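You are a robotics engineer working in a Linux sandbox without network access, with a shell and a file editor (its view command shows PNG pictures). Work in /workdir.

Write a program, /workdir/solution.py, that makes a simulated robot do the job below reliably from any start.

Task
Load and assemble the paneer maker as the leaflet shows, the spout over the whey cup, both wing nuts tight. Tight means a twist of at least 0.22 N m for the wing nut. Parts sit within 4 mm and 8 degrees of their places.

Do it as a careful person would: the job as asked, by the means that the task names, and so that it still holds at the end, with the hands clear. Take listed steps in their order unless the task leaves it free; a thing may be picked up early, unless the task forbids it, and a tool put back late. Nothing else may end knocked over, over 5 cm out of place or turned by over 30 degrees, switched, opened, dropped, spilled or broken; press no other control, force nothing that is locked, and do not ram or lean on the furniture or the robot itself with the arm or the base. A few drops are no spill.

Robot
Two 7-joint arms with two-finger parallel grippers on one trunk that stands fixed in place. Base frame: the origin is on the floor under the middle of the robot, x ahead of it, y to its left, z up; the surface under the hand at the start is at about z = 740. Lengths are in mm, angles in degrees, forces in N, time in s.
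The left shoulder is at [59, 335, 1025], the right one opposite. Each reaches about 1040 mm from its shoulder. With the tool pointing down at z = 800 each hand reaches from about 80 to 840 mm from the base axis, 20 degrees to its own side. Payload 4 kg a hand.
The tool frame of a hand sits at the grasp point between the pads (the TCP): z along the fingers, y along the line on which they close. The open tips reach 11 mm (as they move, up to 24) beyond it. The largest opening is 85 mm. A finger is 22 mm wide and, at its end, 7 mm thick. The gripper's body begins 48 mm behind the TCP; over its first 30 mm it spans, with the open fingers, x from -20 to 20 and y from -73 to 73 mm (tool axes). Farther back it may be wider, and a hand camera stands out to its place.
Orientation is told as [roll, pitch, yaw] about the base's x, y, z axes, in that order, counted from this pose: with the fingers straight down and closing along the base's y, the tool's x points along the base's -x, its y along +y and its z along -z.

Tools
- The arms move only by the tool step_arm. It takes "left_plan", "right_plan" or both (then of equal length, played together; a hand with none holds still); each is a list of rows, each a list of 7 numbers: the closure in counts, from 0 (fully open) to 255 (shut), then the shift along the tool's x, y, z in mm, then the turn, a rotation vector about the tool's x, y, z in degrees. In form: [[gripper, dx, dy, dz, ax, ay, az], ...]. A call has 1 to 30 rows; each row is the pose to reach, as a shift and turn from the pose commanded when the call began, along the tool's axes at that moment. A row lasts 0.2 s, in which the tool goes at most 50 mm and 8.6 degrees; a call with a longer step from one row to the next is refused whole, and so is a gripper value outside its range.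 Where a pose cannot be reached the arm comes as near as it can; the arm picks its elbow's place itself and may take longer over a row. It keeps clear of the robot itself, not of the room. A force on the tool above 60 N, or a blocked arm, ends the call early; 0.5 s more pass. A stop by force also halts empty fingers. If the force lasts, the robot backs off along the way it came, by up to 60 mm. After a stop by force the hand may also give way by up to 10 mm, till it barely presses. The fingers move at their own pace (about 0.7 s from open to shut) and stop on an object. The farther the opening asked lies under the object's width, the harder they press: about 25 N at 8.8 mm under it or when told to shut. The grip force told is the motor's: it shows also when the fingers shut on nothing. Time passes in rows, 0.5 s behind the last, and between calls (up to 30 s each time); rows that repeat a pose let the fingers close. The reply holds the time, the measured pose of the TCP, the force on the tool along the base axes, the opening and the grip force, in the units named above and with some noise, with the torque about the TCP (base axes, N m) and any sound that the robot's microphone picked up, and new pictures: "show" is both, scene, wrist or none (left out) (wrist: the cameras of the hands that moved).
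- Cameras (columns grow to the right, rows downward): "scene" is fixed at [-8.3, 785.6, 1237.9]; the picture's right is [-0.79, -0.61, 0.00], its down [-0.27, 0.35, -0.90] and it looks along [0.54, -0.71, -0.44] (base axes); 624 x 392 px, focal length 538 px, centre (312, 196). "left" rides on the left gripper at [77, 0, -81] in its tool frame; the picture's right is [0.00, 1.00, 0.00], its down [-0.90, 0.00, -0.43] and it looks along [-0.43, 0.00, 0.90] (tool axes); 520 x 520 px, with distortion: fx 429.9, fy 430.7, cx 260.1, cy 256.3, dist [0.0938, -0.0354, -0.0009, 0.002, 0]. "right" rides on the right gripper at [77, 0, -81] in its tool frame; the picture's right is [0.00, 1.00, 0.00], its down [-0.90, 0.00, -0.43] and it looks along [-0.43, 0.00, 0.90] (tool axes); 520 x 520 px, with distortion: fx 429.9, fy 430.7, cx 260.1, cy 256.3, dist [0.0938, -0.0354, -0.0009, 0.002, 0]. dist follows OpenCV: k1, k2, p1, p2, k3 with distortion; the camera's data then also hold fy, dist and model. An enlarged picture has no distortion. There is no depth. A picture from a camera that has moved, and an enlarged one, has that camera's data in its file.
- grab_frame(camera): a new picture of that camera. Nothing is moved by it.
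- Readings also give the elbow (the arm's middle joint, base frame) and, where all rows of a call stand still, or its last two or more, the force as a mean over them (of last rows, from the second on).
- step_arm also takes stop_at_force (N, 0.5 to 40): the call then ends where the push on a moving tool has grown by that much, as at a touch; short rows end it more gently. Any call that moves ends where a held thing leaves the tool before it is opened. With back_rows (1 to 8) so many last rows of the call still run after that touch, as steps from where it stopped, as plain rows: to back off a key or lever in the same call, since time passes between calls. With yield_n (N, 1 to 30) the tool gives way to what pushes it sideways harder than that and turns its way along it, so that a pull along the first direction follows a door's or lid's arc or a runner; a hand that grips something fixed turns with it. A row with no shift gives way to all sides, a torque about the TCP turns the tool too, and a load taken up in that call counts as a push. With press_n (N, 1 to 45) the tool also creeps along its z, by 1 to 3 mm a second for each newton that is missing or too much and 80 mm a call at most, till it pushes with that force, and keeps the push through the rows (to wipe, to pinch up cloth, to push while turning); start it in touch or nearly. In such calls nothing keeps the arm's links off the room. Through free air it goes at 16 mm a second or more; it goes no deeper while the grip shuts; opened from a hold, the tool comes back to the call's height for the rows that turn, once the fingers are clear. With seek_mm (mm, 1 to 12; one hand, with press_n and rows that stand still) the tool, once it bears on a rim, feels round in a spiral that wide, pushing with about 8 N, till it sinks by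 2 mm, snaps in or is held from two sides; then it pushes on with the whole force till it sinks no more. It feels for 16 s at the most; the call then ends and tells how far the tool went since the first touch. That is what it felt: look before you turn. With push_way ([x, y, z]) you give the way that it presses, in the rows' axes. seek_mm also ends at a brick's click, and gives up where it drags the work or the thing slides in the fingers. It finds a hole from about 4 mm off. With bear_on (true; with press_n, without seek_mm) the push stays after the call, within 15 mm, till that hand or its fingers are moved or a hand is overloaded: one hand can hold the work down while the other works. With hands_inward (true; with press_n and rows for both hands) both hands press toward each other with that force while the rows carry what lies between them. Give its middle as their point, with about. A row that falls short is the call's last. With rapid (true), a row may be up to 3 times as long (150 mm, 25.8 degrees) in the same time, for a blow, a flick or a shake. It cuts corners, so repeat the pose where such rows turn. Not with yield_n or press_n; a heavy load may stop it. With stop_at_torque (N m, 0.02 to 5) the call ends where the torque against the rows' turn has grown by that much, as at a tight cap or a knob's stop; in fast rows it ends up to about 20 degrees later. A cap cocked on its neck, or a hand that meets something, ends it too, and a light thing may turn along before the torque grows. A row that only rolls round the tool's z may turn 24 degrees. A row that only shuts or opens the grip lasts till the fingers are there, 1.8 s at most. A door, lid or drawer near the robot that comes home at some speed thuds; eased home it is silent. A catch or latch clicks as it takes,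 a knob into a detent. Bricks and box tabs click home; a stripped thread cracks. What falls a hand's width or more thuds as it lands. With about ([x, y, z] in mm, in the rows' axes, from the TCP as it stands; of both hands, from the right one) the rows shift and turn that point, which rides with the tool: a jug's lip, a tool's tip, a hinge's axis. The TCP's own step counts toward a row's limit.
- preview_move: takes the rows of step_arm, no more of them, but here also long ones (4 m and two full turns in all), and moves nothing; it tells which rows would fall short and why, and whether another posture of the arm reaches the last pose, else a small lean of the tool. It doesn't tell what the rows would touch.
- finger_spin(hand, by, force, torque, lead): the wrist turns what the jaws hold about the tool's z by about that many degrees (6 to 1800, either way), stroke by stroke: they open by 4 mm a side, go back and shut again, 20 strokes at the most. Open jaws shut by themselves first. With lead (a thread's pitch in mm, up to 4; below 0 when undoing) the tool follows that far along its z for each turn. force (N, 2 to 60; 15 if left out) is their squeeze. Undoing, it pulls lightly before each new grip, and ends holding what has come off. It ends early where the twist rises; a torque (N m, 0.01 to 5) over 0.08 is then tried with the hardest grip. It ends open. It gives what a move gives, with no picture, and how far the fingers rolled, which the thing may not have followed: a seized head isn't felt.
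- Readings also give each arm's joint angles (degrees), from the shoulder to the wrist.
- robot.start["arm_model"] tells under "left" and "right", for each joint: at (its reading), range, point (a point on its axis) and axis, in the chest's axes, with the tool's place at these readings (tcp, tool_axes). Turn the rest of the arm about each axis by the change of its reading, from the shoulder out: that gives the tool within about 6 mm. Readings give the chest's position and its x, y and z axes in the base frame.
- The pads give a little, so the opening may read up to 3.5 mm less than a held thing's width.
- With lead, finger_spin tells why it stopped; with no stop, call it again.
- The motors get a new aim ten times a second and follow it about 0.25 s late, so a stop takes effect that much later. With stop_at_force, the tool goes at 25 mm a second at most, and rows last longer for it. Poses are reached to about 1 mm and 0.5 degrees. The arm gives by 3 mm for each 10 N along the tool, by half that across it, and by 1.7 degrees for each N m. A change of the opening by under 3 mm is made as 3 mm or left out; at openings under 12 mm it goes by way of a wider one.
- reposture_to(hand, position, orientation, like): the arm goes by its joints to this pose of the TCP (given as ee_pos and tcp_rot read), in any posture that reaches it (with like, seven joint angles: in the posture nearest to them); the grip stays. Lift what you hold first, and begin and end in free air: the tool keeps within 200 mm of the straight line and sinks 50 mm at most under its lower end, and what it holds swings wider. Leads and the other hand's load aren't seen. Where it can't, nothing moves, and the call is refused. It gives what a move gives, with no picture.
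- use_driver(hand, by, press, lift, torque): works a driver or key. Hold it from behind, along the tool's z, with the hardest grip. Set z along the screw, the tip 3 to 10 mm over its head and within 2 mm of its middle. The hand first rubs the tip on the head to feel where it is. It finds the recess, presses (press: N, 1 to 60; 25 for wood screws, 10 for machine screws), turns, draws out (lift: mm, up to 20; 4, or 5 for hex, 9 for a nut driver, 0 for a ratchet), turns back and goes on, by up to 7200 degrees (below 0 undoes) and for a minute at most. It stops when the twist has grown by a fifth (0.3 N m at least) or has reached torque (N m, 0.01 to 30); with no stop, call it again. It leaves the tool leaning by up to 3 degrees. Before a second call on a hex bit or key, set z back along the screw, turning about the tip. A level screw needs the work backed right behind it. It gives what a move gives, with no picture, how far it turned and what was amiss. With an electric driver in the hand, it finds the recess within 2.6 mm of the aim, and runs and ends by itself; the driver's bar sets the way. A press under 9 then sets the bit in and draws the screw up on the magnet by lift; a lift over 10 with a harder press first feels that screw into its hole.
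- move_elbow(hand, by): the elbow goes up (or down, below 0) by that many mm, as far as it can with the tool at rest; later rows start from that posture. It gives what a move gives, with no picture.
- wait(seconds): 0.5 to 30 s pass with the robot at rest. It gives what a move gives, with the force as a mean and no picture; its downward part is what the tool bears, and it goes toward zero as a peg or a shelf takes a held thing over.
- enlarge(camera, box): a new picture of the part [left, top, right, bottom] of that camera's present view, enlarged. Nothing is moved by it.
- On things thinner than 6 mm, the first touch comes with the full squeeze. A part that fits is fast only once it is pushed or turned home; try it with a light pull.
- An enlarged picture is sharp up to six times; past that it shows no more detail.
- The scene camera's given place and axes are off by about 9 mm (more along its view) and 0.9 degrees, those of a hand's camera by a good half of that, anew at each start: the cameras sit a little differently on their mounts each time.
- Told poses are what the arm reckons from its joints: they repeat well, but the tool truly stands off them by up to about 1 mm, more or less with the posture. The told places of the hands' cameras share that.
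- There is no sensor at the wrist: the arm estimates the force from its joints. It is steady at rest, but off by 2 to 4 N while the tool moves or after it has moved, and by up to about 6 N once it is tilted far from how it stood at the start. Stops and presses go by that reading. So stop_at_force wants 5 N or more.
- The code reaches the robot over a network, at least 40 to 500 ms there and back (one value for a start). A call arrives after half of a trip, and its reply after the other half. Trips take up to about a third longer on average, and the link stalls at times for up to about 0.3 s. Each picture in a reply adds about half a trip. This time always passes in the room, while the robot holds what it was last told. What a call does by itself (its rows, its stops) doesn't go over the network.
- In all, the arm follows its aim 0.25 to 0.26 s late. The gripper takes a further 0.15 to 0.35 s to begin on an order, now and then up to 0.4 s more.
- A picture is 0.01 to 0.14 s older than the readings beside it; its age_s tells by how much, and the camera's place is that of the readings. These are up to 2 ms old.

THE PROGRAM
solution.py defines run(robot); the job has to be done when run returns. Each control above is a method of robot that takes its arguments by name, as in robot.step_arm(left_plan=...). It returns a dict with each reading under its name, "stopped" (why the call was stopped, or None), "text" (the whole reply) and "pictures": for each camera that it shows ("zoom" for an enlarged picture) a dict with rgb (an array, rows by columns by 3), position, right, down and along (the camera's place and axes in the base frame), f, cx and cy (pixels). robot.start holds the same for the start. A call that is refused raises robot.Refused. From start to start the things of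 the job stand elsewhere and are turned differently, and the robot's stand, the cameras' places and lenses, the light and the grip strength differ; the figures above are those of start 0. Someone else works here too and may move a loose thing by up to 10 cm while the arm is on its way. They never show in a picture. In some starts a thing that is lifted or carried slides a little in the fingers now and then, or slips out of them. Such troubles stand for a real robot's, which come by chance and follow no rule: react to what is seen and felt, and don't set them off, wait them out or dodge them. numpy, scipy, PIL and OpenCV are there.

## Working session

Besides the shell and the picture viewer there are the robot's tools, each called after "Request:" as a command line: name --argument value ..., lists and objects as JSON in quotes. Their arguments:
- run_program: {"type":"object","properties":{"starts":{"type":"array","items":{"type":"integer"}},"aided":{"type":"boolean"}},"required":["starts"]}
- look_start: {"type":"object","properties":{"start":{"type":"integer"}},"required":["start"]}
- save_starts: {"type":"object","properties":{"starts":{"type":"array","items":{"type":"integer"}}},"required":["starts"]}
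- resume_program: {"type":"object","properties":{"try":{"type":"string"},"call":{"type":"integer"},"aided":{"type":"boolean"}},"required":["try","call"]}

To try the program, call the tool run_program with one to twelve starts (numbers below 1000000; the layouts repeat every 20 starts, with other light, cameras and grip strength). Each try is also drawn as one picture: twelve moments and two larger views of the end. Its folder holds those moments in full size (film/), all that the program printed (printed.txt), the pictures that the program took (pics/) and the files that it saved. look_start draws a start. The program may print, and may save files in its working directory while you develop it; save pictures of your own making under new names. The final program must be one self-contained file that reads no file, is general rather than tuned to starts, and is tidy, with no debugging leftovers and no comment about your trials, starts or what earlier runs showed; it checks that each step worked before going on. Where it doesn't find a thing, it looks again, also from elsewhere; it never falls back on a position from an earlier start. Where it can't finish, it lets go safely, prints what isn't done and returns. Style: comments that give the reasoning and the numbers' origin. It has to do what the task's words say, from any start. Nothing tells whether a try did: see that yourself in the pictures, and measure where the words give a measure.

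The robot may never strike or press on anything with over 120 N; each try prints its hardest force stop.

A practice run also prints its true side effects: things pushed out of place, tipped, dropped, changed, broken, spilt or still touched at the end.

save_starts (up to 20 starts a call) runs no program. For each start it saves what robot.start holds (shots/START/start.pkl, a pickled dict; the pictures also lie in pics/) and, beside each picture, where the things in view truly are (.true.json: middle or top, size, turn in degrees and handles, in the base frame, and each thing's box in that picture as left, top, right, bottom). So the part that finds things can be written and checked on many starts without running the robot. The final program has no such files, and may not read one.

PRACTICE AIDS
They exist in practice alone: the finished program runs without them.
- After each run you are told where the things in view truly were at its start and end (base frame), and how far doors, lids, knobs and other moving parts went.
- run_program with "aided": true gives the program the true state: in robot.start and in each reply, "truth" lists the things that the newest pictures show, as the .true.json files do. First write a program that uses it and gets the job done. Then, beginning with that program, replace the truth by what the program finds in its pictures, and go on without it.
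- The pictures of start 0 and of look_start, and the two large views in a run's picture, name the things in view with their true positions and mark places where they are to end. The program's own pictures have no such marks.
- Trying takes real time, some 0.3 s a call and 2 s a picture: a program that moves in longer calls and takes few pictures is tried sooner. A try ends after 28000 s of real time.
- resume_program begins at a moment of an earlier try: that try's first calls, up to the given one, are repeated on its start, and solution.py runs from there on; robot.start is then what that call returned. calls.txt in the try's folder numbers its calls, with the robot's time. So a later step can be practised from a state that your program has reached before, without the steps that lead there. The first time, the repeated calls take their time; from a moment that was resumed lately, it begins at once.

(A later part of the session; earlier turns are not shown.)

```bash
cd /workdir && wc -l src/*.py && cat src/00_head.py src/10_view.py
```

```text
    98 src/00_head.py
   239 src/05_shapes.py
    93 src/07_parts.py
   187 src/10_view.py
   139 src/15_search.py
   211 src/20_arm.py
   136 src/30_calib.py
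   167 src/40_bench.py
   179 src/50_plan.py
   293 src/60_worker.py
    87 src/65_nuts.py
   339 src/70_job.py
  2168 total
"""Load and assemble the paneer maker."""
import collections
import contextlib
import copy
import functools
import itertools

import cv2
import numpy as np
from scipy.optimize import least_squares
from scipy.spatial.transform import Rotation

# ---------------------------------------------------------------- poses
# Poses are 4 x 4 matrices; lengths are in mm and angles in degrees.

EX, EY, EZ = np.eye(3)


class Setback(Exception):
    """A step did not work out; the caller looks again and has another go."""


class Lost(Setback):
    """A part has gone from where it was last known to be."""

    def __init__(self, why, part):
        super().__init__(why)
        self.part = part


def trace(what, values):
    pass


def unit(v):
    v = np.asarray(v, float)
    return v / np.maximum(np.linalg.norm(v, axis=-1, keepdims=True), 1e-9)


def length(v):
    return float(np.linalg.norm(v))


def angle_between(a, b):
    return float(np.degrees(np.arccos(np.clip(unit(a) @ unit(b), -1, 1))))


def shift(*xyz):
    pose = np.eye(4)
    pose[:3, 3] = np.ravel(xyz)
    return pose


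def turn(vector):
    """The pose that turns by a rotation vector."""
    pose = np.eye(4)
    pose[:3, :3] = cv2.Rodrigues(np.radians(np.asarray(vector, float)))[0]
    return pose


def turn_vector(pose):
    return Rotation.from_matrix(pose[..., :3, :3]).as_rotvec(degrees=True)


def inverse(pose):
    return np.linalg.inv(pose)


def carry(pose, points):
    """Points of a pose's own frame, told in the outer frame."""
    return np.asarray(points, float) @ pose[:3, :3].T + pose[:3, 3]


def swing(a, b):
    """The shortest rotation vector that takes direction a to direction b."""
    return unit(np.cross(a, b)) * angle_between(a, b)


def turned_about(point, vector):
    return shift(point) @ turn(vector) @ shift(-np.asarray(point, float))


def heading(v):
    return float(np.degrees(np.arctan2(v[1], v[0])))


def level(degrees):
    """The level unit vectors with these headings."""
    a = np.radians(degrees)
    return np.stack([np.cos(a), np.sin(a), np.zeros_like(a)], -1)


def tilt_of(pose):
    return angle_between(pose[:3, 2], EZ)


FINGERS_DOWN = np.diag([-1.0, 1.0, -1.0, 1.0])


# ---------------------------------------------------------------- pictures

FOCAL, FRAME = 430.0, 520     # pixels, of a hand's camera


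def in_frame(tool, points):
    """Which points the camera has well inside its picture at this tool pose."""
    local = carry(inverse(tool @ MOUNT), points)
    return (FOCAL * np.abs(local[:, :2]) < (FRAME / 2 - 20) * local[:, 2:]).all(1)


class Camera:
    """How a hand's camera differs from its figures."""

    def __init__(self, offset=(0, 0, 0), advance=0.0, error=np.zeros(6), cast=(0, 0)):
        """offset: how far the frame that the camera is told in stands off the one that the tool is told in.
        advance: how much farther along its view it is told than MOUNT says.
        error: how it truly sits off its told place, as a shift and a turn. cast: the tint that it adds."""
        self.offset = np.array(offset, float)
        self.mount = MOUNT @ shift(0, 0, advance)
        self.error = shift(error[:3]) @ turn(error[3:])
        self.cast = np.array([*cast, 0], np.float32)


class View:
    """An undistorted picture of a hand's camera with the poses of camera and tool."""

    def __init__(self, picture, camera, opening):
        self.camera = camera
        self.told = np.eye(4)
        self.told[:3] = np.column_stack([picture[k] for k in ("right", "down", "along", "position")])
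        self.told[:3, 3] -= camera.offset
        self.tool = self.told @ inverse(camera.mount)
        self.pose = self.told @ camera.error
        self.eye = self.pose[:3, 3]
        self.screens = [Thing(fingers(round(opening)), self.tool)]
        self.focal = float(picture["f"])
        self.centre = np.array([picture["cx"], picture["cy"]]) - 0.5     # told from the pixels' corner
        self.rgb = np.ascontiguousarray(picture["rgb"], np.uint8)

    def project(self, points):
        local = (np.asarray(points, float) - self.eye) @ self.pose[:3, :3]
        return local[..., :2] / np.maximum(local[..., 2:], 1.0) * self.focal + self.centre

    def rays(self, pixels):
        flat = (np.asarray(pixels, float) - self.centre) / self.focal
        return unit(np.concatenate([flat, np.ones_like(flat[..., :1])], -1) @ self.pose[:3, :3].T)

    def at_height(self, pixels, z):
        rays = self.rays(pixels)
        return self.eye + rays * (z - self.eye[2]) / np.minimum(rays[..., 2:], -1e-3)

    def scale_at(self, point):
        """Pixels to the millimetre at this point."""
        return self.focal / max((point - self.eye) @ self.pose[:3, 2], 1.0)

    @property
    @functools.lru_cache(10)
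    def tints(self):
        """Logarithms of red to green, of blue to green and of the brightness to the picture's median."""
        r, g, b = np.moveaxis(np.log(cv2.GaussianBlur(self.rgb.astype(np.float32), (0, 0), 0.8) + 8), -1, 0)
        return np.dstack([r - g, b - g, g - np.median(g[:340])]) - self.camera.cast

    @functools.lru_cache(10)
    def edge_field(self, outline_only):
        """The colour gradient's products xx, xy, yy; a step of one per cent in brightness gives 1.
        A spring is all edges, so it is matched by the outline round its red coils."""
        picture = self.red_hulls() if outline_only else self.rgb
        smooth = cv2.GaussianBlur(np.log(picture.astype(np.float32) + 30), (0, 0), 1.1)
        gx, gy = (cv2.Sobel(smooth, -1, *order, scale=36) for order in ((1, 0), (0, 1)))
        return np.dstack([(gx * gx).mean(2), (gx * gy).mean(2), (gy * gy).mean(2)])

    def red_hulls(self):
        red = (COLOURS["red"](*np.moveaxis(self.tints, -1, 0)) > 0.5).astype(np.uint8)
        gap = int(self.focal / 110) | 1       # bridges the gaps between the coils
        red = cv2.morphologyEx(red, cv2.MORPH_CLOSE, np.ones((gap, gap), np.uint8))
        hulls = np.zeros_like(self.rgb)
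        for contour in cv2.findContours(red, cv2.RETR_EXTERNAL, cv2.CHAIN_APPROX_SIMPLE)[0]:
            cv2.fillConvexPoly(hulls, cv2.convexHull(contour), (20, 20, 20))
        return hulls

    def shows(self, points, others=()):
        """Which points are in the picture, hidden neither by the fingers nor by other things."""
        pixels = self.project(points)
        shown = ((pixels > 2) & (pixels < FRAME - 3)).all(-1)
        for thing in (*self.screens, *others):
            shown &= ~thing.blocks(points, self.eye)
        return shown

    def in_line(self, thing, others):
        """Those of the others that may hide some of a thing."""
        def spans(one):
            return np.degrees(np.arcsin(min(1.0, (one.shape.radius + 5) / length(one.middle - self.eye))))
        return [other for other in others if other is not thing
                and angle_between(other.middle - self.eye, thing.middle - self.eye) < spans(other) + spans(thing)]


def ramp(x, zero, one):
    return np.clip((x - zero) / (one - zero), 0, 1)


# How well tints suit a colour, from 0 to 1. The bounds are wide, as gloss and shade change a tint.
COLOURS = dict(
    red=lambda r, b, light: ramp(r + 0.6 * b, 0.45, 0.75),
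    green=lambda r, b, light: ramp(r, -0.1, -0.25) * ramp(b, -0.1, -0.25),
    blue=lambda r, b, light: ramp(b, 0.08, 0.2),
    yellow=lambda r, b, light: ramp(b, -0.25, -0.5) * ramp(r, -0.05, 0.05),
    brass=lambda r, b, light: np.maximum(ramp(b + r, -0.2, -0.45), ramp(light, 0.3, 0.5)) * ramp(r, -0.1, 0),
    wood=lambda r, b, light: ramp(r, 0.05, 0.2),
    white=lambda r, b, light: ramp(b, -0.55, -0.35) * ramp(b, 0.2, 0.1) * ramp(light, -0.6, -0.2),
    black=lambda r, b, light: ramp(light, 0.3, 0) * ramp(b, -0.8, -0.5) * ramp(r, 0.5, 0.3),
    steel=lambda r, b, light: ramp(b, -0.6, -0.3) * ramp(b, 0.25, 0.15) * ramp(np.abs(r), 0.35, 0.2))


def sample(image, pixels):
    pixels = np.asarray(pixels, np.float32)
    return cv2.remap(image, pixels[..., 0], pixels[..., 1], cv2.INTER_LINEAR)


# ---------------------------------------------------------------- fitting shapes to pictures

def distinct(pixels, along, spacing):
    """The indices of edge points, less those that fall on top of others."""
    keys = np.round(np.column_stack([pixels / spacing, np.abs(along[:, 0])])).astype(int) @ (1 << 24, 2, 1)
    return np.sort(np.unique(keys, return_index=True)[1])


def edge_matches(shape, pose, view, reach, others):
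    """For each visible edge point: how it moves across itself with the pose (mm per mm or degree, about the
    shape's middle), the offsets (mm) and strengths (0 to 1) of the edges near it, and its direction."""
    points, ways = shape.edges(carry(inverse(pose), view.eye))
    points, ways = carry(pose, points), ways @ pose[:3, :3].T
    across = np.cross(ways, unit(points - view.eye))
    pixels = view.project(points)
    along = unit(view.project(points + 0.1 * ways) - pixels)
    keep = np.flatnonzero(view.shows(points, others) & (np.linalg.norm(across, axis=1) > 0.3))
    if not len(keep):
        return np.zeros((0, 6)), np.zeros((0, 4)), np.zeros((0, 4)), np.zeros((0, 2))
    keep = keep[distinct(pixels[keep], along[keep], max(2.0, 0.4 * shape.step * view.scale_at(points[0])))]
    points, across, pixels, along = points[keep], unit(across[keep]), pixels[keep], along[keep]
    normal = along[:, ::-1] * [-1, 1]
    scale = 10 * ((view.project(points + 0.1 * across) - pixels) * normal).sum(1)
    span = int(reach * np.abs(scale).mean()) + 4
    steps = np.arange(-span, span + 1)
    probes = pixels[:, None] + steps[:, None] * normal[:, None]
    xx, xy, yy = np.moveaxis(sample(view.edge_field(shape.outline_only), probes), -1, 0)
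    nx, ny = normal.T[:, :, None]
    square = xx * nx * nx + 2 * xy * nx * ny + yy * ny * ny
    slope = np.sqrt(np.maximum(square - 4 * (xx + yy - square), 0))     # only edges that run the same way
    before, here, after = slope[:, :-2], slope[:, 1:-1], slope[:, 2:]
    peaks = here * (here >= before) * (here > after)
    places = steps[1:-1] + (after - before) / (2 * np.maximum(2 * here - before - after, 1e-6)) * (peaks > 0)
    best = np.argsort(-peaks, 1)[:, :4]
    peaks, places = np.take_along_axis(peaks, best, 1), np.take_along_axis(places, best, 1)
    motion = np.hstack([across, np.radians(np.cross(points - carry(pose, shape.middle), across))])
    return motion, places / scale[:, None], peaks ** 2 / (peaks ** 2 + 7.0 ** 2), along     # grain gives about 2


def fit(thing, views, others, reach, spread, axes=np.eye(3)):
    """The thing, moved till its edges lie on those of the pictures; the search narrows from reach (mm).

    spread says how far the pose may be off, along and about the axes. The score is the share of the
    visible edges that the pictures bear out. Edges of one direction alone score nothing."""
    shape, pose = thing.shape, thing.pose
    blockers = [view.in_line(thing, others) for view in views]
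    finest = max(0.7 if shape.outline_only else 0.2, 0.8 / max(view.scale_at(thing.middle) for view in views))
    frame = np.kron(np.eye(2), axes)
    stiffness = frame @ np.diag(1 / np.square(spread, dtype=float)) @ frame.T
    gone = np.zeros(6)
    widest = max(reach / 2, finest)
    for width in np.r_[np.geomspace(widest, finest, int(2 + 2 * np.log(widest / finest))), finest]:
        motion, places, strength, along = map(np.concatenate, zip(*[
            edge_matches(shape, pose, view, 2.2 * width, some) for view, some in zip(views, blockers)]))
        if len(motion) < 12:
            return Thing(shape, thing.pose)
        change, rows = np.zeros(6), np.arange(len(motion))
        for _ in range(4):
            weights = strength * np.exp(-0.5 * ((places - (motion @ change)[:, None]) / width) ** 2)
            nearest = weights.argmax(1)
            # Neighbouring points err alike, so all of them count as thirty.
            weighted = motion.T * weights[rows, nearest] * 30 / (len(motion) * width ** 2)
            change = np.linalg.solve(weighted @ motion + stiffness, weighted @ places[rows, nearest] - stiffness @ gone)
        gone += change
        pose = shift(change[:3]) @ turned_about(carry(pose, shape.middle), change[3:]) @ pose
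    borne_out, wanted = (abs(np.linalg.det(along.T * w @ along)) for w in (weights.max(1), 1))
    return Thing(shape, pose, float(np.sqrt(borne_out / (wanted + 1e-6))))
```

```bash
cd /workdir && cat src/20_arm.py src/30_calib.py
```

```text
# ---------------------------------------------------------------- the arms

UPPER_ARM, FOREARM, WRIST_TO_TCP = 420.8, 314.3, 309.5    # from the told arm model
SHOULDER = np.array([60.0, 330.0, 1025.0])                # the left one
JOINT_AXES = np.array([-EZ, EY, EZ, EY, EZ, EY, EZ])
LINKS = [shift(0, 0, link) for link in (0, 0, UPPER_ARM, 0, FOREARM, 0, 0)]
FOREARM_SHAPE = Shape(Tube(46, -FOREARM, 0))
ELBOW_GIRTH = 75.0                                        # how far its housing stands out
# Balls round the wrist, the camera and the palm: their middles in the tool frame, and their radii.
BULGES, GIRTHS = np.array([(0, 0, -WRIST_TO_TCP, 1), (45, 0, -125, 1), (0, 0, -73, 1)]), np.array([55, 78, 80])
# Joint ranges to plan in: inside the told ones, off the stretched elbow and wrist, and off the trunk.
JOINT_LOW = np.array([-150, -60, -90, 16, -125, 14, -160])
JOINT_HIGH = np.array([62, 110, 90, 140, 125, 110, 160])
FULL_OPENING = 85.2


def between(start, end, step, step_angle=7.5, extra_roll=0.0):
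    """Poses on the straight way; the tool's z swings the short way while it rolls evenly."""
    lean = swing(start[:3, 2], end[:3, 2])
    rest = inverse(turn(lean) @ start) @ end
    roll = heading(rest[:2, 0]) + extra_roll
    way = end[:3, 3] - start[:3, 3]
    count = int(np.ceil(max(length(way) / step, np.hypot(length(lean), roll) / step_angle, 1)))
    poses = []
    for part in np.arange(1, count + 1) / count:
        pose = turn(lean * part) @ start @ turn(roll * part * EZ)
        pose[:3, 3] = start[:3, 3] + way * part
        poses.append(pose)
    return poses


class Arm:
    """One arm with its gripper and camera."""

    def __init__(self, robot, side, wall):
        self.robot, self.side, self.wall = robot, side, wall
        self.sign = 1 if side == "left" else -1
        self.mirror = np.diag([1.0, self.sign, 1.0, 1.0])      # the right arm is the left one's mirror image
        self.shoulder = SHOULDER * [1, self.sign, 1]
        self.camera = Camera()
        self.closure = 0.0
        self.read(robot.start)
        self.aim = self.pose

    def read(self, reply):
        self.stopped = reply.get("stopped")
        pose = shift(reply[self.side + "_ee_pos"])
        pose[:3, :3] = Rotation.from_euler("xyz", reply[self.side + "_tcp_rot"], degrees=True).as_matrix()
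        self.pose = pose @ FINGERS_DOWN
        self.opening = reply[self.side + "_gripper_width"]
        self.squeeze = reply[self.side + "_gripper_force"]
        self.force = np.array(reply[self.side + "_wrist_force"], float)
        self.torque = np.array(reply[self.side + "_ft_torque"], float)
        self.joints = np.array(reply[self.side + "_joint angles"], float)
        return reply

    def trim_aim(self):
        """Rows count from the commanded pose, which is not told. The tool comes to rest some 0.3 mm off it,
        anew each time, so the aim is reckoned along and only drawn gently toward the readings."""
        rest = inverse(self.aim) @ self.pose
        self.aim = self.aim @ shift(0.2 * rest[:3, 3]) @ turn(0.4 * turn_vector(rest))

    def posture(self, poses):
        """Joint angles for these tool poses with the elbow straight up (third joint at zero)."""
        poses = self.mirror @ np.reshape(poses, (-1, 4, 4)) @ self.mirror
        wrist = poses[:, :3, 3] - WRIST_TO_TCP * poses[:, :3, 2] - SHOULDER
        around = np.arctan2(wrist[:, 1], wrist[:, 0])
        bend = ((wrist ** 2).sum(1) - UPPER_ARM ** 2 - FOREARM ** 2) / (2 * UPPER_ARM * FOREARM)
        elbow = np.arccos(np.clip(bend, -1, 1))
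        lift = (np.arctan2(np.hypot(wrist[:, 0], wrist[:, 1]), wrist[:, 2])
                - np.arctan2(FOREARM * np.sin(elbow), UPPER_ARM + FOREARM * np.cos(elbow)))
        forearm = Rotation.from_euler("ZY", np.column_stack([around, lift + elbow])).as_matrix()
        hand = forearm.transpose(0, 2, 1) @ poses[:, :3, :3] * [-1, -1, 1]
        return np.degrees(np.column_stack([
            -around, lift, np.zeros(len(poses)), elbow, np.arctan2(hand[:, 1, 2], hand[:, 0, 2]),
            np.arccos(np.clip(hand[:, 2, 2], -1, 1)), np.arctan2(hand[:, 2, 1], -hand[:, 2, 0])]))

    def leeway(self, poses):
        """How many degrees the joints stay inside their ranges at these poses; 2 mm from the wall count as one."""
        joints = self.posture(poses)
        bulges = (np.reshape(poses, (-1, 4, 4))[:, :3] @ BULGES.T).transpose(0, 2, 1)
        return np.minimum(np.minimum(joints - JOINT_LOW, JOINT_HIGH - joints).min(1),
                          (self.wall.distance(bulges) - GIRTHS).min(1) / 2)

    def elbows(self, poses):
        """Where the elbow will be at each pose. The robot gets there by the least change of its joints,
        which swings the elbow far aside when the hand rolls."""
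        joints, places = self.joints.copy(), []
        for wanted in self.mirror @ np.array(poses) @ self.mirror @ shift(0, 0, -WRIST_TO_TCP) @ turn(180 * EZ):
            for _ in range(2):
                frames = np.array(list(itertools.accumulate(
                    (turn(angle * axis) @ link for angle, axis, link in zip(joints, JOINT_AXES, LINKS)),
                    np.matmul, initial=shift(SHOULDER))))
                axes = np.einsum("nij,nj->ni", frames[:-1, :3, :3], JOINT_AXES)
                rates = np.hstack([np.radians(np.cross(axes, (frames[-1] - frames[:-1])[:, :3, 3])), axes])
                miss = np.r_[(wanted - frames[-1])[:3, 3], turn_vector(wanted @ inverse(frames[-1]))]
                joints += rates @ np.linalg.solve(rates.T @ rates + 0.01 * np.eye(6), miss)
            places.append(frames[3, :3, 3])
        return carry(self.mirror, places)

    def free_rows(self, poses):
        """How many of the poses leave the elbow clear of the wall. If none does, the elbow is raised first."""
        for _ in range(4):
            now, *gaps = self.wall.distance(self.elbows([self.aim, *poses]))
            count = np.argmin([gap > min(ELBOW_GIRTH, now - 1) for gap in gaps] + [False])
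            if count:
                return count
            trace("elbow", dict(note=(now, self.joints)))
            with contextlib.suppress(self.robot.Refused):
                self.read(self.robot.move_elbow(hand=self.side, by=100))
        raise Setback("the elbow would touch the wall")

    def strain(self, poses):
        """A cost for each pose: an upright hand and joints far from their ends are best."""
        leeway = self.leeway(poses)
        tilt = np.degrees(np.arccos(np.clip(-poses[..., 2, 2], -1, 1)))
        cost = 2.5 * ramp(leeway, 20, 0) + (tilt / 40) ** 2 + (self.posture(poses)[:, 6] / 300) ** 2
        return np.where(leeway > 0, cost, np.inf)

    def forearm(self, pose):
        around, lift, _, elbow = self.posture(pose)[0, :4]
        return Thing(FOREARM_SHAPE, shift(carry(pose, -WRIST_TO_TCP * EZ))
                     @ turn(-self.sign * around * EZ) @ turn((lift + elbow) * EY))

    def way(self, start, end, step):
        """The straight way, rolling round the side that the last joint allows; None if there is none."""
        for extra_roll in (0, -360, 360):
            poses = between(start, end, step, extra_roll=extra_roll)
            if self.leeway(poses).min() > -4 and np.abs(np.diff(self.posture([start] + poses), axis=0)).max() < 60:
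                return poses
        return None

    def send(self, rows, **options):
        """One call of step_arm, with rows of shift and turn."""
        plan = np.column_stack([np.full(len(rows), self.closure), rows]).round(3).tolist()
        try:
            reply = self.read(self.robot.step_arm(**{self.side + "_plan": plan}, **options))
        except self.robot.Refused as why:
            raise Setback(f"the robot refused a move: {why}") from None
        self.aim = self.aim @ shift(rows[-1][:3]) @ turn(rows[-1][3:])
        if not self.stopped and ("out of reach" in reply["text"] or length((self.aim - self.pose)[:3, 3]) > 5):
            self.stopped = "it fell short"
        if self.stopped:
            self.aim = self.pose
        self.trim_aim()

    def play(self, poses, **options):
        """Go through the poses. Returns False if the robot stopped on the way."""
        while poses:
            count = self.free_rows(poses[:23])     # 23 rows stay under a half turn
            steps, poses = inverse(self.aim) @ np.array(poses[:count]), poses[count:]
            self.send(np.hstack([steps[:, :3, 3], turn_vector(steps)]), **options)
            if self.stopped:
                return False
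        return True

    def move(self, pose, step, **options):
        return self.play(between(self.aim, pose, step), **options)

    def roll(self, angle, step, **options):
        """Turn about the tool's z alone. Returns the torque that is then felt against a clockwise turn."""
        angles = spaced(0, angle or 1e-3, step)[1:]
        while len(angles):
            count = self.free_rows([self.aim @ turn(angle * EZ) for angle in angles])
            self.send(np.outer(angles[:count], [0, 0, 0, 0, 0, 1]), **options)
            angles = [] if self.stopped else angles[count:] - angles[count - 1]
        return -self.torque @ self.pose[:3, 2]

    def set_opening(self, width):
        closure = float(np.clip(round(255 * (1 - width / FULL_OPENING)), 0, 255))
        if closure != self.closure:
            self.closure = closure
            self.send(np.zeros((1, 6)))

    def reposture(self, pose):
        """Go by the joints to the elbow-up posture at this pose. Returns False if the robot finds no way."""
        angles = Rotation.from_matrix((pose @ FINGERS_DOWN)[:3, :3]).as_euler("xyz", degrees=True)
        try:
            self.read(self.robot.reposture_to(hand=self.side, position=pose[:3, 3].tolist(),
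                                              orientation=angles.tolist(), like=self.posture(pose)[0].tolist()))
        except self.robot.Refused:
            return False
        self.aim = self.pose if self.stopped else pose
        return not self.stopped

    def picture(self, middle, half):
        """A square cut of the camera's view. Always an enlarged picture, as these have no distortion."""
        middle = np.clip(middle, half, FRAME - half)
        box = [int(round(v)) for v in (*(middle - half), *(middle + half))]
        picture = self.robot.enlarge(camera=self.side, box=box)["pictures"]["zoom"]
        view = View(picture, self.camera, self.opening)
        self.pose = view.tool      # newer than the last move's reading
        self.trim_aim()
        return view

    def look(self, things=(), margin=0.0):
        """A picture of the whole view, or of some things with a margin (mm) round them."""
        if not things:
            return self.picture(np.zeros(2), FRAME // 2)
        camera = self.pose @ self.camera.mount @ self.camera.error
        local = carry(inverse(camera), np.vstack([thing.skin for thing in things]))
        scale = FOCAL / np.maximum(local[:, 2:], 1.0)
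        low, high = (FRAME / 2 + end(scale * (local[:, :2] + out), 0) for end, out in ((np.min, -margin), (np.max, margin)))
        return self.picture(np.round((low + high) / 2),
                            int(np.clip(max(high - low) / 2, FRAME / 12, FRAME / 2)))      # sharp up to six times

    def look_in_quarters(self):
        """The whole view as four overlapping pictures, for things of a fingernail's size."""
        return [self.picture(np.array(corner), int(0.29 * FRAME)) for corner in itertools.product((0, FRAME), repeat=2)]

# ---------------------------------------------------------------- calibration

CLEAR_HEIGHT = 1060.0     # TCP height that clears posts (212 over the table) and leaflet (275)
LEAFLET_TINT = 0.13, -0.28      # of its dark print, as View.tints has it for an average camera


def aimed_at(target, direction, distance, roll):
    """The tool pose whose camera looks at the target along a direction."""
    camera = turn(swing(-EZ, direction)) @ turn(roll * EZ) @ FINGERS_DOWN @ turn(90 * EZ)
    camera[:3, 3] = target - distance * unit(direction)
    return camera @ inverse(MOUNT)


def match_features(views, least):
    """Image directions (points, views, 2) of the features that at least so many views share; NaN: unseen."""
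    sift, matcher = cv2.SIFT_create(1200, enable_precise_upscale=True), cv2.BFMatcher()
    pixels, marks = [], []
    for view in views:
        keys, described = sift.detectAndCompute(cv2.cvtColor(view.rgb, cv2.COLOR_RGB2GRAY), None)
        pixels.append(np.array([key.pt for key in keys]))
        marks.append(described)
    tracks = {}
    for i, j in itertools.combinations(range(len(views)), 2):
        if min(len(pixels[i]), len(pixels[j])) < 2:
            continue
        for best, second in matcher.knnMatch(marks[i], marks[j], k=2):
            if best.distance > 0.7 * second.distance:
                continue
            a, b = (i, best.queryIdx), (j, best.trainIdx)
            across = unit(np.cross(views[i].rays(pixels[i][a[1]]), views[j].rays(pixels[j][b[1]])))
            if abs(across @ (views[i].eye - views[j].eye)) < 25:     # true rays pass close by each other
                joined = tracks.get(a, frozenset([a])) | tracks.get(b, frozenset([b]))
                tracks.update(dict.fromkeys(joined, joined))
    tracks = [t for t in set(tracks.values()) if len(t) == len(dict(t)) >= least]
    seen = np.full((len(tracks), len(views), 2), np.nan)
    for row, track in zip(seen, tracks):
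        for i, k in track:
            row[i] = (pixels[i][k] - views[i].centre) / views[i].focal
    return seen


def adjust_camera(views, least):
    """Bundle adjustment. Returns the error of the camera's told place, and the features' places."""
    seen = match_features(views, least)
    told = np.array([view.told for view in views])
    # The mount is off by some 5 mm, more along its view, and 0.5 degrees; single poses by a twentieth of that.
    spread = np.r_[5.0, 5.0, 10.0, [0.5] * 3, ([0.2] * 3 + [0.03] * 3) * len(views)]

    def misses(x):
        shown = ~np.isnan(seen[..., 0])
        cameras = told @ np.array([shift(e[:3]) @ turn(e[3:]) for e in x[:6] + x[6:].reshape(-1, 6)])
        axes, eyes = cameras[:, :3, :3], cameras[:, :3, 3]
        flat = np.nan_to_num(seen)
        rays = unit(np.einsum("vij,nvj->nvi", axes, np.dstack([flat, np.ones(shown.shape)])))
        across = (np.eye(3) - rays[..., None] * rays[..., None, :]) * shown[..., None, None]
        points = np.linalg.solve(across.sum(1) + 1e-9 * np.eye(3), np.einsum("nvij,vj->ni", across, eyes)[..., None])[..., 0]
        local = np.einsum("vji,nvj->nvi", axes, points[:, None] - eyes)
        return FOCAL * (local[..., :2] / local[..., 2:] - flat) * shown[..., None], points

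    x = np.zeros(len(spread))
    for limit in (30, 3, 1, 0.6):      # pixels; good features miss by 0.2
        if len(seen) >= 20:
            seen = seen[np.abs(misses(x)[0]).max((1, 2)) < limit]
        if len(seen) < 20:
            raise Setback("too few features to calibrate the camera")
        shown = ~np.isnan(seen)
        x = least_squares(lambda x: np.r_[misses(x)[0][shown] / 0.3, x / spread], x,
                          x_scale=spread, loss="soft_l1", f_scale=3, max_nfev=12).x
    return x[:6], misses(x)[1]


def calibration_poses(arm, target, count):
    """Reachable poses high over the work that look at the target in the most different ways."""
    outward = heading(target - arm.shoulder * [1, 0.5, 1])
    poses = np.array([aimed_at(target, level(outward + side) - np.tan(np.radians(down)) * EZ, distance, roll)
                      for side, down, distance, roll in itertools.product(
                          (-36, -18, 0, 18, 36), (30, 45, 60), (380, 460), range(0, 360, 20))])
    joints = arm.posture(poses)
    poses = poses[(arm.leeway(poses) > 0) & (poses[:, 2, 3] > CLEAR_HEIGHT) & (np.abs(joints[:, 4]) < 100)
                  & (arm.sign * poses[:, 1, 3] > -150) & (joints[:, 0] < 55)]
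    if len(poses) < count:
        raise Setback("the leaflet is out of sight")
    apart = np.linalg.norm(poses[:, None, :3, :3] - poses[None, :, :3, :3], axis=(2, 3))
    apart += np.linalg.norm(poses[:, None, :3, 3] - poses[None, :, :3, 3], axis=2) / 200
    chosen = [int(apart.sum(1).argmax())]
    while len(chosen) < count:
        chosen.append(int(apart[chosen].min(0).argmax()))
    return sorted(poses[chosen], key=lambda pose: arm.posture(pose)[0, 6])


def colour_cast(leaflet, views):
    """How far the leaflet's tint is off its own. Only its darkest quarter counts, as bare paper may be overexposed."""
    face = carry(leaflet.pose, list(itertools.product(range(-200, 201, 6), range(20, 291, 6), [0])))
    tints = np.vstack([sample(view.tints, view.project(face)[None])[0][view.shows(face)] for view in views])
    return tints[tints[:, 2] <= np.percentile(tints[:, 2], 25), :2].mean(0) - LEAFLET_TINT


def calibrate(arm):
    """Find how the camera sits on the hand and how it tints, from the leaflet. Returns points of its print."""
    views, offsets = [], []

    def look_from(poses):
        for pose in poses:
            if arm.reposture(pose):
                told = arm.pose[:3, 3]
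                views.append(arm.look())
                offsets.append(views[-1].tool[:3, 3] - told)

    # Two looks across the table show roughly where the leaflet stands.
    look_from(shift(520, arm.sign * y, 1120) @ turn(-arm.sign * y / 10 * EZ) @ turn(-25 * EY)
              @ FINGERS_DOWN @ turn(-arm.sign * 30 * EZ) for y in (190, 90))
    look_from(calibration_poses(arm, np.median(adjust_camera(views, 2)[1], 0), 6)[::-1])
    error, points = adjust_camera(views, 3)
    rates = np.vstack([np.column_stack([np.eye(3), view.told[:3, 2]]) for view in views])
    *offset, advance = np.linalg.lstsq(rates, np.ravel(offsets), rcond=None)[0]
    arm.camera = Camera(offset, advance, error, colour_cast(leaflet_from(points), views))
    return points


def leaflet_from(points):
    """The leaflet, from points of its print: it lies in their plane and stands on the table."""
    points = points[points[:, 2] > TABLE + 25]
    trios = points[np.random.default_rng(0).integers(len(points), size=(200, 3))]
    normals = unit(np.cross(trios[:, 1] - trios[:, 0], trios[:, 2] - trios[:, 0]))
    near = np.abs(normals @ points.T - (normals * trios[:, 0]).sum(1, keepdims=True)) < 3
    points = points[near[(near.sum(1) * normals.any(1)).argmax()]]
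    middle = points.mean(0)
    normal = np.linalg.svd(points - middle, full_matrices=False)[2][2]
    normal *= np.sign(normal[2])
    right = unit(np.cross(EZ, normal))
    up = np.cross(normal, right)
    pose = shift(middle + right * np.percentile((points - middle) @ right, (1, 99)).mean()
                 + up * (TABLE - middle[2]) / up[2])
    pose[:3, :3] = np.column_stack([right, up, normal])
    return Thing(LEAFLET, pose)
```

```bash
cd /workdir && cat tmp/q6.py; echo ------; cat tmp/q2.py; echo -----; cat dev/tr.py; echo -----; cat dev/rec.py; echo ----; cat dev/lib.py
```

```text
import sys;args=sys.argv[1:];sys.argv=sys.argv[:1]
exec(open('/workdir/tmp/q5.py').read())
@functools.cache
def jl(run):
    out=[]
    for l in open(run+'/calls_full.txt'):
        if 'ee_pos' in l: out.append((int(l.split()[1]),np.array(eval(re.search(r'joint angles: (\[[^\]]*\])',l).group(1)))))
    return out
def qat(run,n): return [q for m,q in jl(run) if m<=n][-1]
tot=collections.defaultdict(list)
for a in args:
    r,side=a.split(':');run='/workdir/runs/'+r.replace('_','_start');side={'l':'left','r':'right'}[side]
    V=calviews(run,side);seen=match_features(V,3);Q=[qat(run,r['n']) for r in [r for r in records(run) if r['cam']==side][:len(V)]]
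    RT=np.array([rates(q,side,v.eye) for q,v in zip(Q,V)])
    R,_=_recs(run);ns=sorted(R)
    X={sq:adj(V,seen,RT,sq,sp)[0] for sq,sp in((1e-4,(0.2,0.03)),(0.08,(0.1,0.015)))}
    for name,x,use in(('old',X[1e-4],0),('cam',X[0.08],0),('all',X[0.08],1)):
        def vw(n):
            v=view(run,n);T=corrected(v.told,use*x[6:13]@rates(qat(run,n),side,v.told[:3,3]));v.pose=T@shift(x[:3])@turn(x[3:6]);v.eye=v.pose[:3,3];v.tool=T@inverse(v.camera.mount);v.screens=[Thing(v.screens[0].shape,v.tool)];return v
        Z=[];S=[];Mv=[];ZI=[]
        pre=[n for n,l in events(run,'pregrasp')]
        for n,l in events(run,'examine'):
            if R[n]['cam']!=side or 'tilt 0 ' not in l: continue
            K=[k for k in PARTS if k.name in l][0]
            if K in(DISH,BAR,NUT,SPRING): continue
            m=np.array(re.search(r'\[([^\]]*)\]',l).group(1).split(),float);W=[vw(k) for k in [k for k in ns if k<=n][-2:]]
            t=Thing(K,shift(m-K.middle))
            for reach in(4,2,1.2): t=fit(t,W,[],reach,(10,10,8,.01,.01,.01))
            z=t.pose[2,3];z-=750 if z>745 else 740
            if abs(z)>5: continue
            Z.append(z);S.append(t.score)
            p=[k for k in pre if n<k<n+7]
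            if p:
                u=fit(t,[vw(p[0])],[],2.5,(2,2,.1,.01,.01,.01))
                if u.score>0.3: Mv.append(length(u.middle-t.middle))
        print(a,name,'z %.2f sd %.2f score %.3f close look %.2f'%(np.mean(Z),np.std(Z),np.mean(S),np.sqrt(np.mean(np.square(Mv)))),len(Z))
        tot[name].append([np.mean(Z)**2,np.var(Z),np.mean(S)**2,np.mean(np.square(Mv))])
for k,v in tot.items(): print(k,np.sqrt(np.nanmean(v,0)))
------
exec(open('/workdir/dev/lib.py').read())
def calviews(run,side):
    R=[r for r in records(run) if r['cam']==side][:12]
    V=[View(dict(r['pic'],rgb=cv2.imread(r['file'])[:,:,::-1]),Camera(),r['w']) for r in R]
    out=[]
    for v in V:
        if v.pose[2,2]<-0.98 and len(out)>2: break
        out.append(v)
    return out
if __name__=='__main__':
  for run in sorted(glob.glob('/workdir/runs/034_start*')):
    for side in('left','right'):
        V=calviews(run,side)
        seen=match_features(V,3)
        e,p=adjust_camera(V,3)
        print(run[-2:],side,len(V),len(seen),len(p),(~np.isnan(seen[...,0])).sum(0),e)
  V=calviews('/workdir/runs/034_start84','right')
  cv2.imwrite('tmp/m.png',grid([cv2.resize(v.rgb[:,:,::-1],(300,300)) for v in V],4))
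-----

# ======== DEV trace
import sys,traceback,os
_R=[None];_n=[0]
def _draw(v,things,text=''):
    im=np.ascontiguousarray(v.rgb[:,:,::-1])
    for t in things:
        P,_=t.shape.edges(carry(inverse(t.pose),v.eye));P=carry(t.pose,P)
        for u in v.project(P):
            if (abs(u)<3000).all(): cv2.circle(im,tuple((u*16).astype(int)),18,(255,0,255),-1,cv2.LINE_AA,4)
    cv2.putText(im,text,(3,20),0,.7,(0,255,255),2);return im
def _save(name,views,things,text=''):
    cv2.imwrite('d%04d_%s.jpg'%(_R[0].n,name),np.hstack([_draw(v,things,'%d %s %s'%(_R[0].n,name,text)) for v in views]),[1,85])
def _t(t): return '%s s=%.2f %s tilt %.0f'%(getattr(t.shape,'name','tip'),t.score,t.middle.round(1),tilt_of(t.pose))
def _state(j):
    b=j.bench;f=lambda t:(getattr(t.shape,'name','leaflet'),t.pose.tolist(),t.score)
    return dict(cal=[(w.camera.offset.tolist(),np.r_[w.camera.error[:3,3],turn_vector(w.camera.error)].tolist(),w.closure,float((inverse(MOUNT)@w.camera.mount)[2,3]),w.camera.cast[:2].tolist()) for w in j.workers],worker=j.workers.index(j.worker),leaflet=f(b.leaflet),base=f(b.base),boards=[f(t) for t in b.boards],loose=[f(t) for t in b.loose],fitted={PLACES.index(p):f(t) for p,t in b.fitted.items()})
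def _cam(c): return Camera(c[0],c[3] if len(c)>3 else 0,np.array(c[1]),c[4] if len(c)>3 else (0,0))
def _restore(j,s):
    K={k.name:k for k in PARTS+[BASE,CURD_BOARD,SPRING_BOARD]};K['leaflet']=LEAFLET
    g=lambda x:Thing(K[x[0]],np.array(x[1]),x[2]);b=j.bench
    for w,c in zip(j.workers,s['cal']): w.camera,w.closure=_cam(c),c[2]
    j.worker=j.workers[s['worker']];b.leaflet=g(s['leaflet']);b.base=g(s['base']);b.boards=[g(x) for x in s['boards']];b.loose=[g(x) for x in s['loose']];b.fitted={PLACES[int(i)]:g(x) for i,x in s['fitted'].items()}
    b.place_wall()
    b.marks={p:Thing(p.kind,b.goal(p)) for p in(AT_RING,AT_PINS)}
def trace(what,v):
    R=_R[0]
    if R is None: return
    s=v.get('self');P=lambda *a:print('[%d t%.0f c%.0f]'%(R.n,R.t,time.process_time()),what,*a)
    if what=='fixture': P(*[_t(t) for t in v['found'][:2]])
    elif what=='survey':
        P(v['middle'].round());[print('    ',_t(t),'gap %.1f'%t.gap(s.bench.firm)) for t in s.bench.loose if t.shape in v['kinds']];_save('survey',v['views'],s.bench.loose+s.bench.boards)
    elif what=='examine': t=v['seen'];P(_t(t),'moved',t.middle-v['part'].middle,'gap %.1f'%t.gap(s.bench.firm));_save(what,v['views'],[t],'%.2f'%t.score)
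    elif what=='base':
        t=v['seen'];d=inverse(s.bench.base.pose)@t.pose;P(s.worker.side,'s=%.2f'%t.score,t.pose[:3,3],'moved',d[:3,3],'%.2f'%heading(d[:,0]))
        if v['views']:_save(what,v['views'],[t],'%.2f'%t.score)
    elif what=='plan' and not v['plan'].grip: p=v['plan'];P(p.worker.side,'cost %.1f'%p.cost,'DRAG',(p.release-p.grasp)[:3,3],'tilt %.0f'%(180-tilt_of(p.grasp)))
    elif what=='plan':
        p=v['plan'];P(p.worker.side,'cost %.1f'%p.cost,'ANYHOW' if not p.place else 'direct' if p.place.on_base else 'ASIDE','side%d'%p.grip.ask*(p.grip not in GRIPS.values()),'H',inverse(p.style)[:3,3],'lean %.0f'%(180-tilt_of(p.style)),'tilts %.0f %.0f'%(180-tilt_of(p.grasp),180-tilt_of(p.release)),'sweep',p.sweep)
    elif what=='pregrasp': t=v['seen'];P('s=%.2f'%t.score,t.middle-v['part'].middle,'q',s.joints.round());_save(what,[v['view']],[t],'%.2f'%t.score)
    elif what=='grip': P('left %.1f'%v['left'],'w',s.opening,'g',s.squeeze,'miss',(s.pose-v['grasp'])[:3,3],'F',s.force)
    elif what=='hold':
        t=v['seen'];T=v['view'].tool;a,b=v['squashed'],inverse(T)@t.pose
        P(t.shape.name,'s=%.2f'%t.score,'d',carry(b,t.shape.middle)-carry(a,t.shape.middle),'r',turn_vector(b@inverse(a)));_save(what,[v['view']],[t],'%.2f'%t.score)
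    elif what=='goal':
        t=v['seen'];P('s=',*['%.2f'%x.score for x in t],'d(tool)',turn((heading(s.worker.pose[:,1])+90)*EZ)[:3,:3].T@v['moved'],'q',s.worker.joints.round());_save(what,v['views'],t+s.worker.load(s.worker.pose))
    elif what=='mark': P('s=%.2f'%v['seen'].score,'moved',v['seen'].middle-v['mark'].middle,'at',(inverse(s.bench.base.pose)@v['seen'].pose)[:3,3])
    elif what=='lower': P(v['nudge'],'left %.1f'%v['left'],'of',v['entry'],'miss',(s.pose-v['release'])[:3,3],'F',s.force,(s.stopped or '')[:18])
    elif what=='inspect': t=v['seen'];P(t.shape.name,'s=%.2f'%t.score,'off',(inverse(s.bench.goal(v['place']))@t.pose)[:3,3],'tilt %.1f'%tilt_of(t.pose));_save(what,v['close'],[t],'%.2f'%t.score)
    elif what=='nut': t=v['nut'];P('s=%.2f'%t.score,t.pose[:3,3]-TABLE*EZ,'h %.0f'%heading(t.pose[:,0]),v['worker'].joints[[2,6]]);_save(what,[v['view']],[t])
    elif what=='step':
        i=PLACES.index(v['place']) if v['place'] else len(PLACES);P('=====',i,v['place'] and v['place'].kind.name)
        open('states.txt','a').write(repr((i,R.n,_state(s)))+'\n')
    else: P(v.get('note'))
    if what=='pic': _save(v['name'],v['views'],v['things'])
_run=run
def _wrap(f):
    def g(robot):
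        out=sys.stdout;sys.stdout=open('out.txt','w',buffering=1);_R[0]=Rec(robot)
        try: f(_R[0])
        except Exception: traceback.print_exc(file=sys.stdout)
        sys.stdout=out;L=open('out.txt').read().strip().split('\n');print(sum('Trying again' in l for l in L),'retries;',L[-1][:150])
    return g
run=_wrap(_run)
-----

# ======== DEV ONLY
import pickle,time
class Rec:
    """wraps the robot: logs calls, keeps truth"""
    def __init__(s,robot,quiet=False):
        s._r=robot;s.start=robot.start;s.Refused=robot.Refused;s.truth=robot.start.get('truth');s.n=0;s.f=open('calls_full.txt','w');s.pics=[];s.w={k:robot.start.get(k+'_gripper_width',85) for k in('left','right')};s.tag='';s.t=0
    def __getattr__(s,name):
        fn=getattr(s._r,name)
        def call(**kw):
            s.n+=1
            brief={k:(v if not k.endswith('_plan') else (len(v),v[-1])) for k,v in kw.items()}
            try: r=fn(**kw)
            except s.Refused as e:
                print(s.n,'REFUSED',name,brief,e);print('##',s.n,name,brief,'REFUSED',e,file=s.f,flush=True);raise
            if r.get('truth'): s.truth=r['truth']
            s.t=r.get('t',s.t)
            for k in s.w: s.w[k]=r.get(k+'_gripper_width',s.w[k])
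            side='left' if 'left' in str(kw.get('hand',''))+str(kw.get('camera',''))+' '.join(kw) else 'right'
            other='right' if side=='left' else 'left'
            print('##',s.n,name,brief,'=>',' | '.join(l.replace(side+'_','') for l in r['text'].split('\n') if not l.startswith((other,'chest',side+'_elbow',side+' joints allow'))),file=s.f,flush=True)
            for c,P in (r.get('pictures') or {}).items():
                d={k:v for k,v in P.items() if k!='rgb'}
                with open('views.pkl','ab') as f: pickle.dump(dict(n=s.n,cam=kw.get('camera',c),zoom=c=='zoom',w=s.w.get(kw.get('camera',c),85),tag=s.tag,truth=r.get('truth'),pic={k:v for k,v in d.items() if k!='jpg'}),f)
            return r
        return call
    def things(s,name): return [t for t in s.truth if t['name']==name]
np.set_printoptions(suppress=True,precision=2,linewidth=170)
----
import glob,pickle,os,re,sys,json,time
exec(''.join(open(f).read() for f in sorted(glob.glob('/workdir/src/*.py'))))
np.set_printoptions(suppress=True,precision=2,linewidth=170)
def records(run):
    out=[]
    with open(run+'/views.pkl','rb') as f:
        while True:
            try: out.append(pickle.load(f))
            except EOFError: break
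    files=[f for f in sorted(glob.glob(run+'/pics/*.png'),key=lambda f:int(os.path.basename(f).split('_')[0])) if not os.path.basename(f).startswith('000')]
    if len(files)!=len(out): print('count',len(files),len(out))
    for r,f in zip(out,files): r['file']=f
    return out
def states(run): return {i:(n,s) for i,n,s in map(eval,open(run+'/states.txt'))}
def run_of(i): return glob.glob(f'/workdir/runs/00[678]_start{i}')[0]
@functools.cache
def _recs(run): return {r['n']:r for r in records(run)},[_cam(c) for c in states(run)[min(states(run))][1]['cal']]
def view(run,n):
    R,cal=_recs(run);r=R[n];c=cal[r['cam']=='right']
    return View(dict(r['pic'],rgb=cv2.imread(r['file'])[:,:,::-1]),c,r['w'])
exec(open('/workdir/dev/tr.py').read())
def _plan(j,p,pl,ws):
    P=next(filter(None,j.plans(p,pl,ws)),None)
    if not P: raise Setback('noway')
    return P
Job.plan=_plan
class Fake:
    start=pickle.load(open('/workdir/shots/0/start.pkl','rb'))
def job_at(run,i):
    j=Job(Fake);_restore(j,states(run)[i][1]);return j
def truth_of(i): return json.load(open(f'/workdir/shots/{i%20}/pics/000_scene.true.json'))['things']
def plane_pic(v,T,xr,yr,k,step=10):
    xs=np.arange(xr[0],xr[1],1/k);ys=np.arange(yr[1],yr[0],-1/k)
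    P=np.dstack([*np.meshgrid(xs,ys),np.zeros((len(ys),len(xs)))]);uv=v.project(carry(T,P)).astype('f4')
    im=cv2.remap(v.rgb[:,:,::-1],uv[...,0],uv[...,1],cv2.INTER_CUBIC)
    for x in range(int(np.ceil(xr[0]/step))*step,xr[1],step):
        for y in range(int(np.ceil(yr[0]/step))*step,yr[1],step):
            cv2.circle(im,(int((x-xr[0])*k),int((yr[1]-y)*k)),1,(255,255,0),-1)
        if x%(2*step)==0:cv2.putText(im,str(x),(int((x-xr[0])*k)-8,10),0,.35,(0,255,255))
    for y in range(int(np.ceil(yr[0]/step))*step,yr[1],step): cv2.putText(im,str(y),(0,int((yr[1]-y)*k)+3),0,.35,(0,255,255))
    return im
def hcat(ims):
    H=max(i.shape[0] for i in ims);return np.hstack([cv2.copyMakeBorder(i,0,H-i.shape[0],0,4,0) for i in ims])
def vcat(ims):
    W=max(i.shape[1] for i in ims);return np.vstack([cv2.copyMakeBorder(i,0,4,0,W-i.shape[1],0) for i in ims])
def grid(ims,c): return vcat([hcat(ims[i:i+c]) for i in range(0,len(ims),c)])
def events(run,what):
    return [(int(m.group(1)),m.group(2)) for m in re.finditer(r'^\[(\d+) t\d+ c\d+\] ('+what+r'.*)$',open(run+'/out.txt').read(),re.M)]
def views_before(run,n,k):
    R,_=_recs(run);return [view(run,m) for m in sorted(m for m in R if m<=n)[-k:]]
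def pose_at(run,n):
    L=[l for l in open(run+'/calls_full.txt') if 'ee_pos' in l and int(l.split()[1])<=n][-1]
    g=lambda k:eval(re.search(k+r': (\[[^\]]*\]|[-\d.]+)',L).group(1))
    P=shift(g('ee_pos'));P[:3,:3]=Rotation.from_euler('xyz',g('tcp_rot'),degrees=True).as_matrix()
    return P@FINGERS_DOWN,g('gripper_width'),np.array(g('joint angles'))
def vec(l,key): return np.array(re.search(re.escape(key)+r' \[([^\]]*)\]',l).group(1).split(),float)
def examined(run,n):
    l=[l for m,l in events(run,'examine') if m==n][0];K=[k for k in PARTS if k.name in l][0]
    m=np.array(re.search(r'\[([^\]]*)\]',l).group(1).split(),float);V=views_before(run,n,2)
    c=best_of(checked(Thing(K,shift(m)@r@shift(-K.middle)),V,[],3) for r in K.rests+K.spills[::3])
    return right_way_up(checked(checked(c,V,[],2.5),V,[],1.2))
def why_route(w,end):
    def parts(p):
        o=round(w.opening);T=w.bench.things()
        return min((round(t.gap([x]),1),n,getattr(x.shape,'name','wall' if x is w.wall else 'other')) for n,t in zip(('fing','body','arm','load'),(Thing(fingers(o),p),Thing(hand_body(o),p),w.forearm(p),*w.load(p))) for x in T)
    print('start',parts(w.aim),'end',parts(end),end[:3,3],w.posture(end)[0].round(),'lee %.0f'%w.leeway(end)[0])
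    for h in(890,995,1100):
        c=[w.aim,w.raised(w.aim,h),w.raised(end,h),end]
        print(h,[min(map(parts,L)) if (L:=w.way(a,b,40)) else 'lee %.0f'%w.leeway(between(a,b,40)).min() for a,b in itertools.pairwise(c)])
def replay(run,step,n):
    j=job_at(run,step);p=examined(run,n);b=j.bench
    b.loose=[t for t in b.loose if t not in sorted((t for t in b.loose if t.shape is p.shape),key=lambda t:length(t.middle-p.middle))[:1]]+[p];j.worker=j.nearest_worker(p.middle)
    return j,p
```

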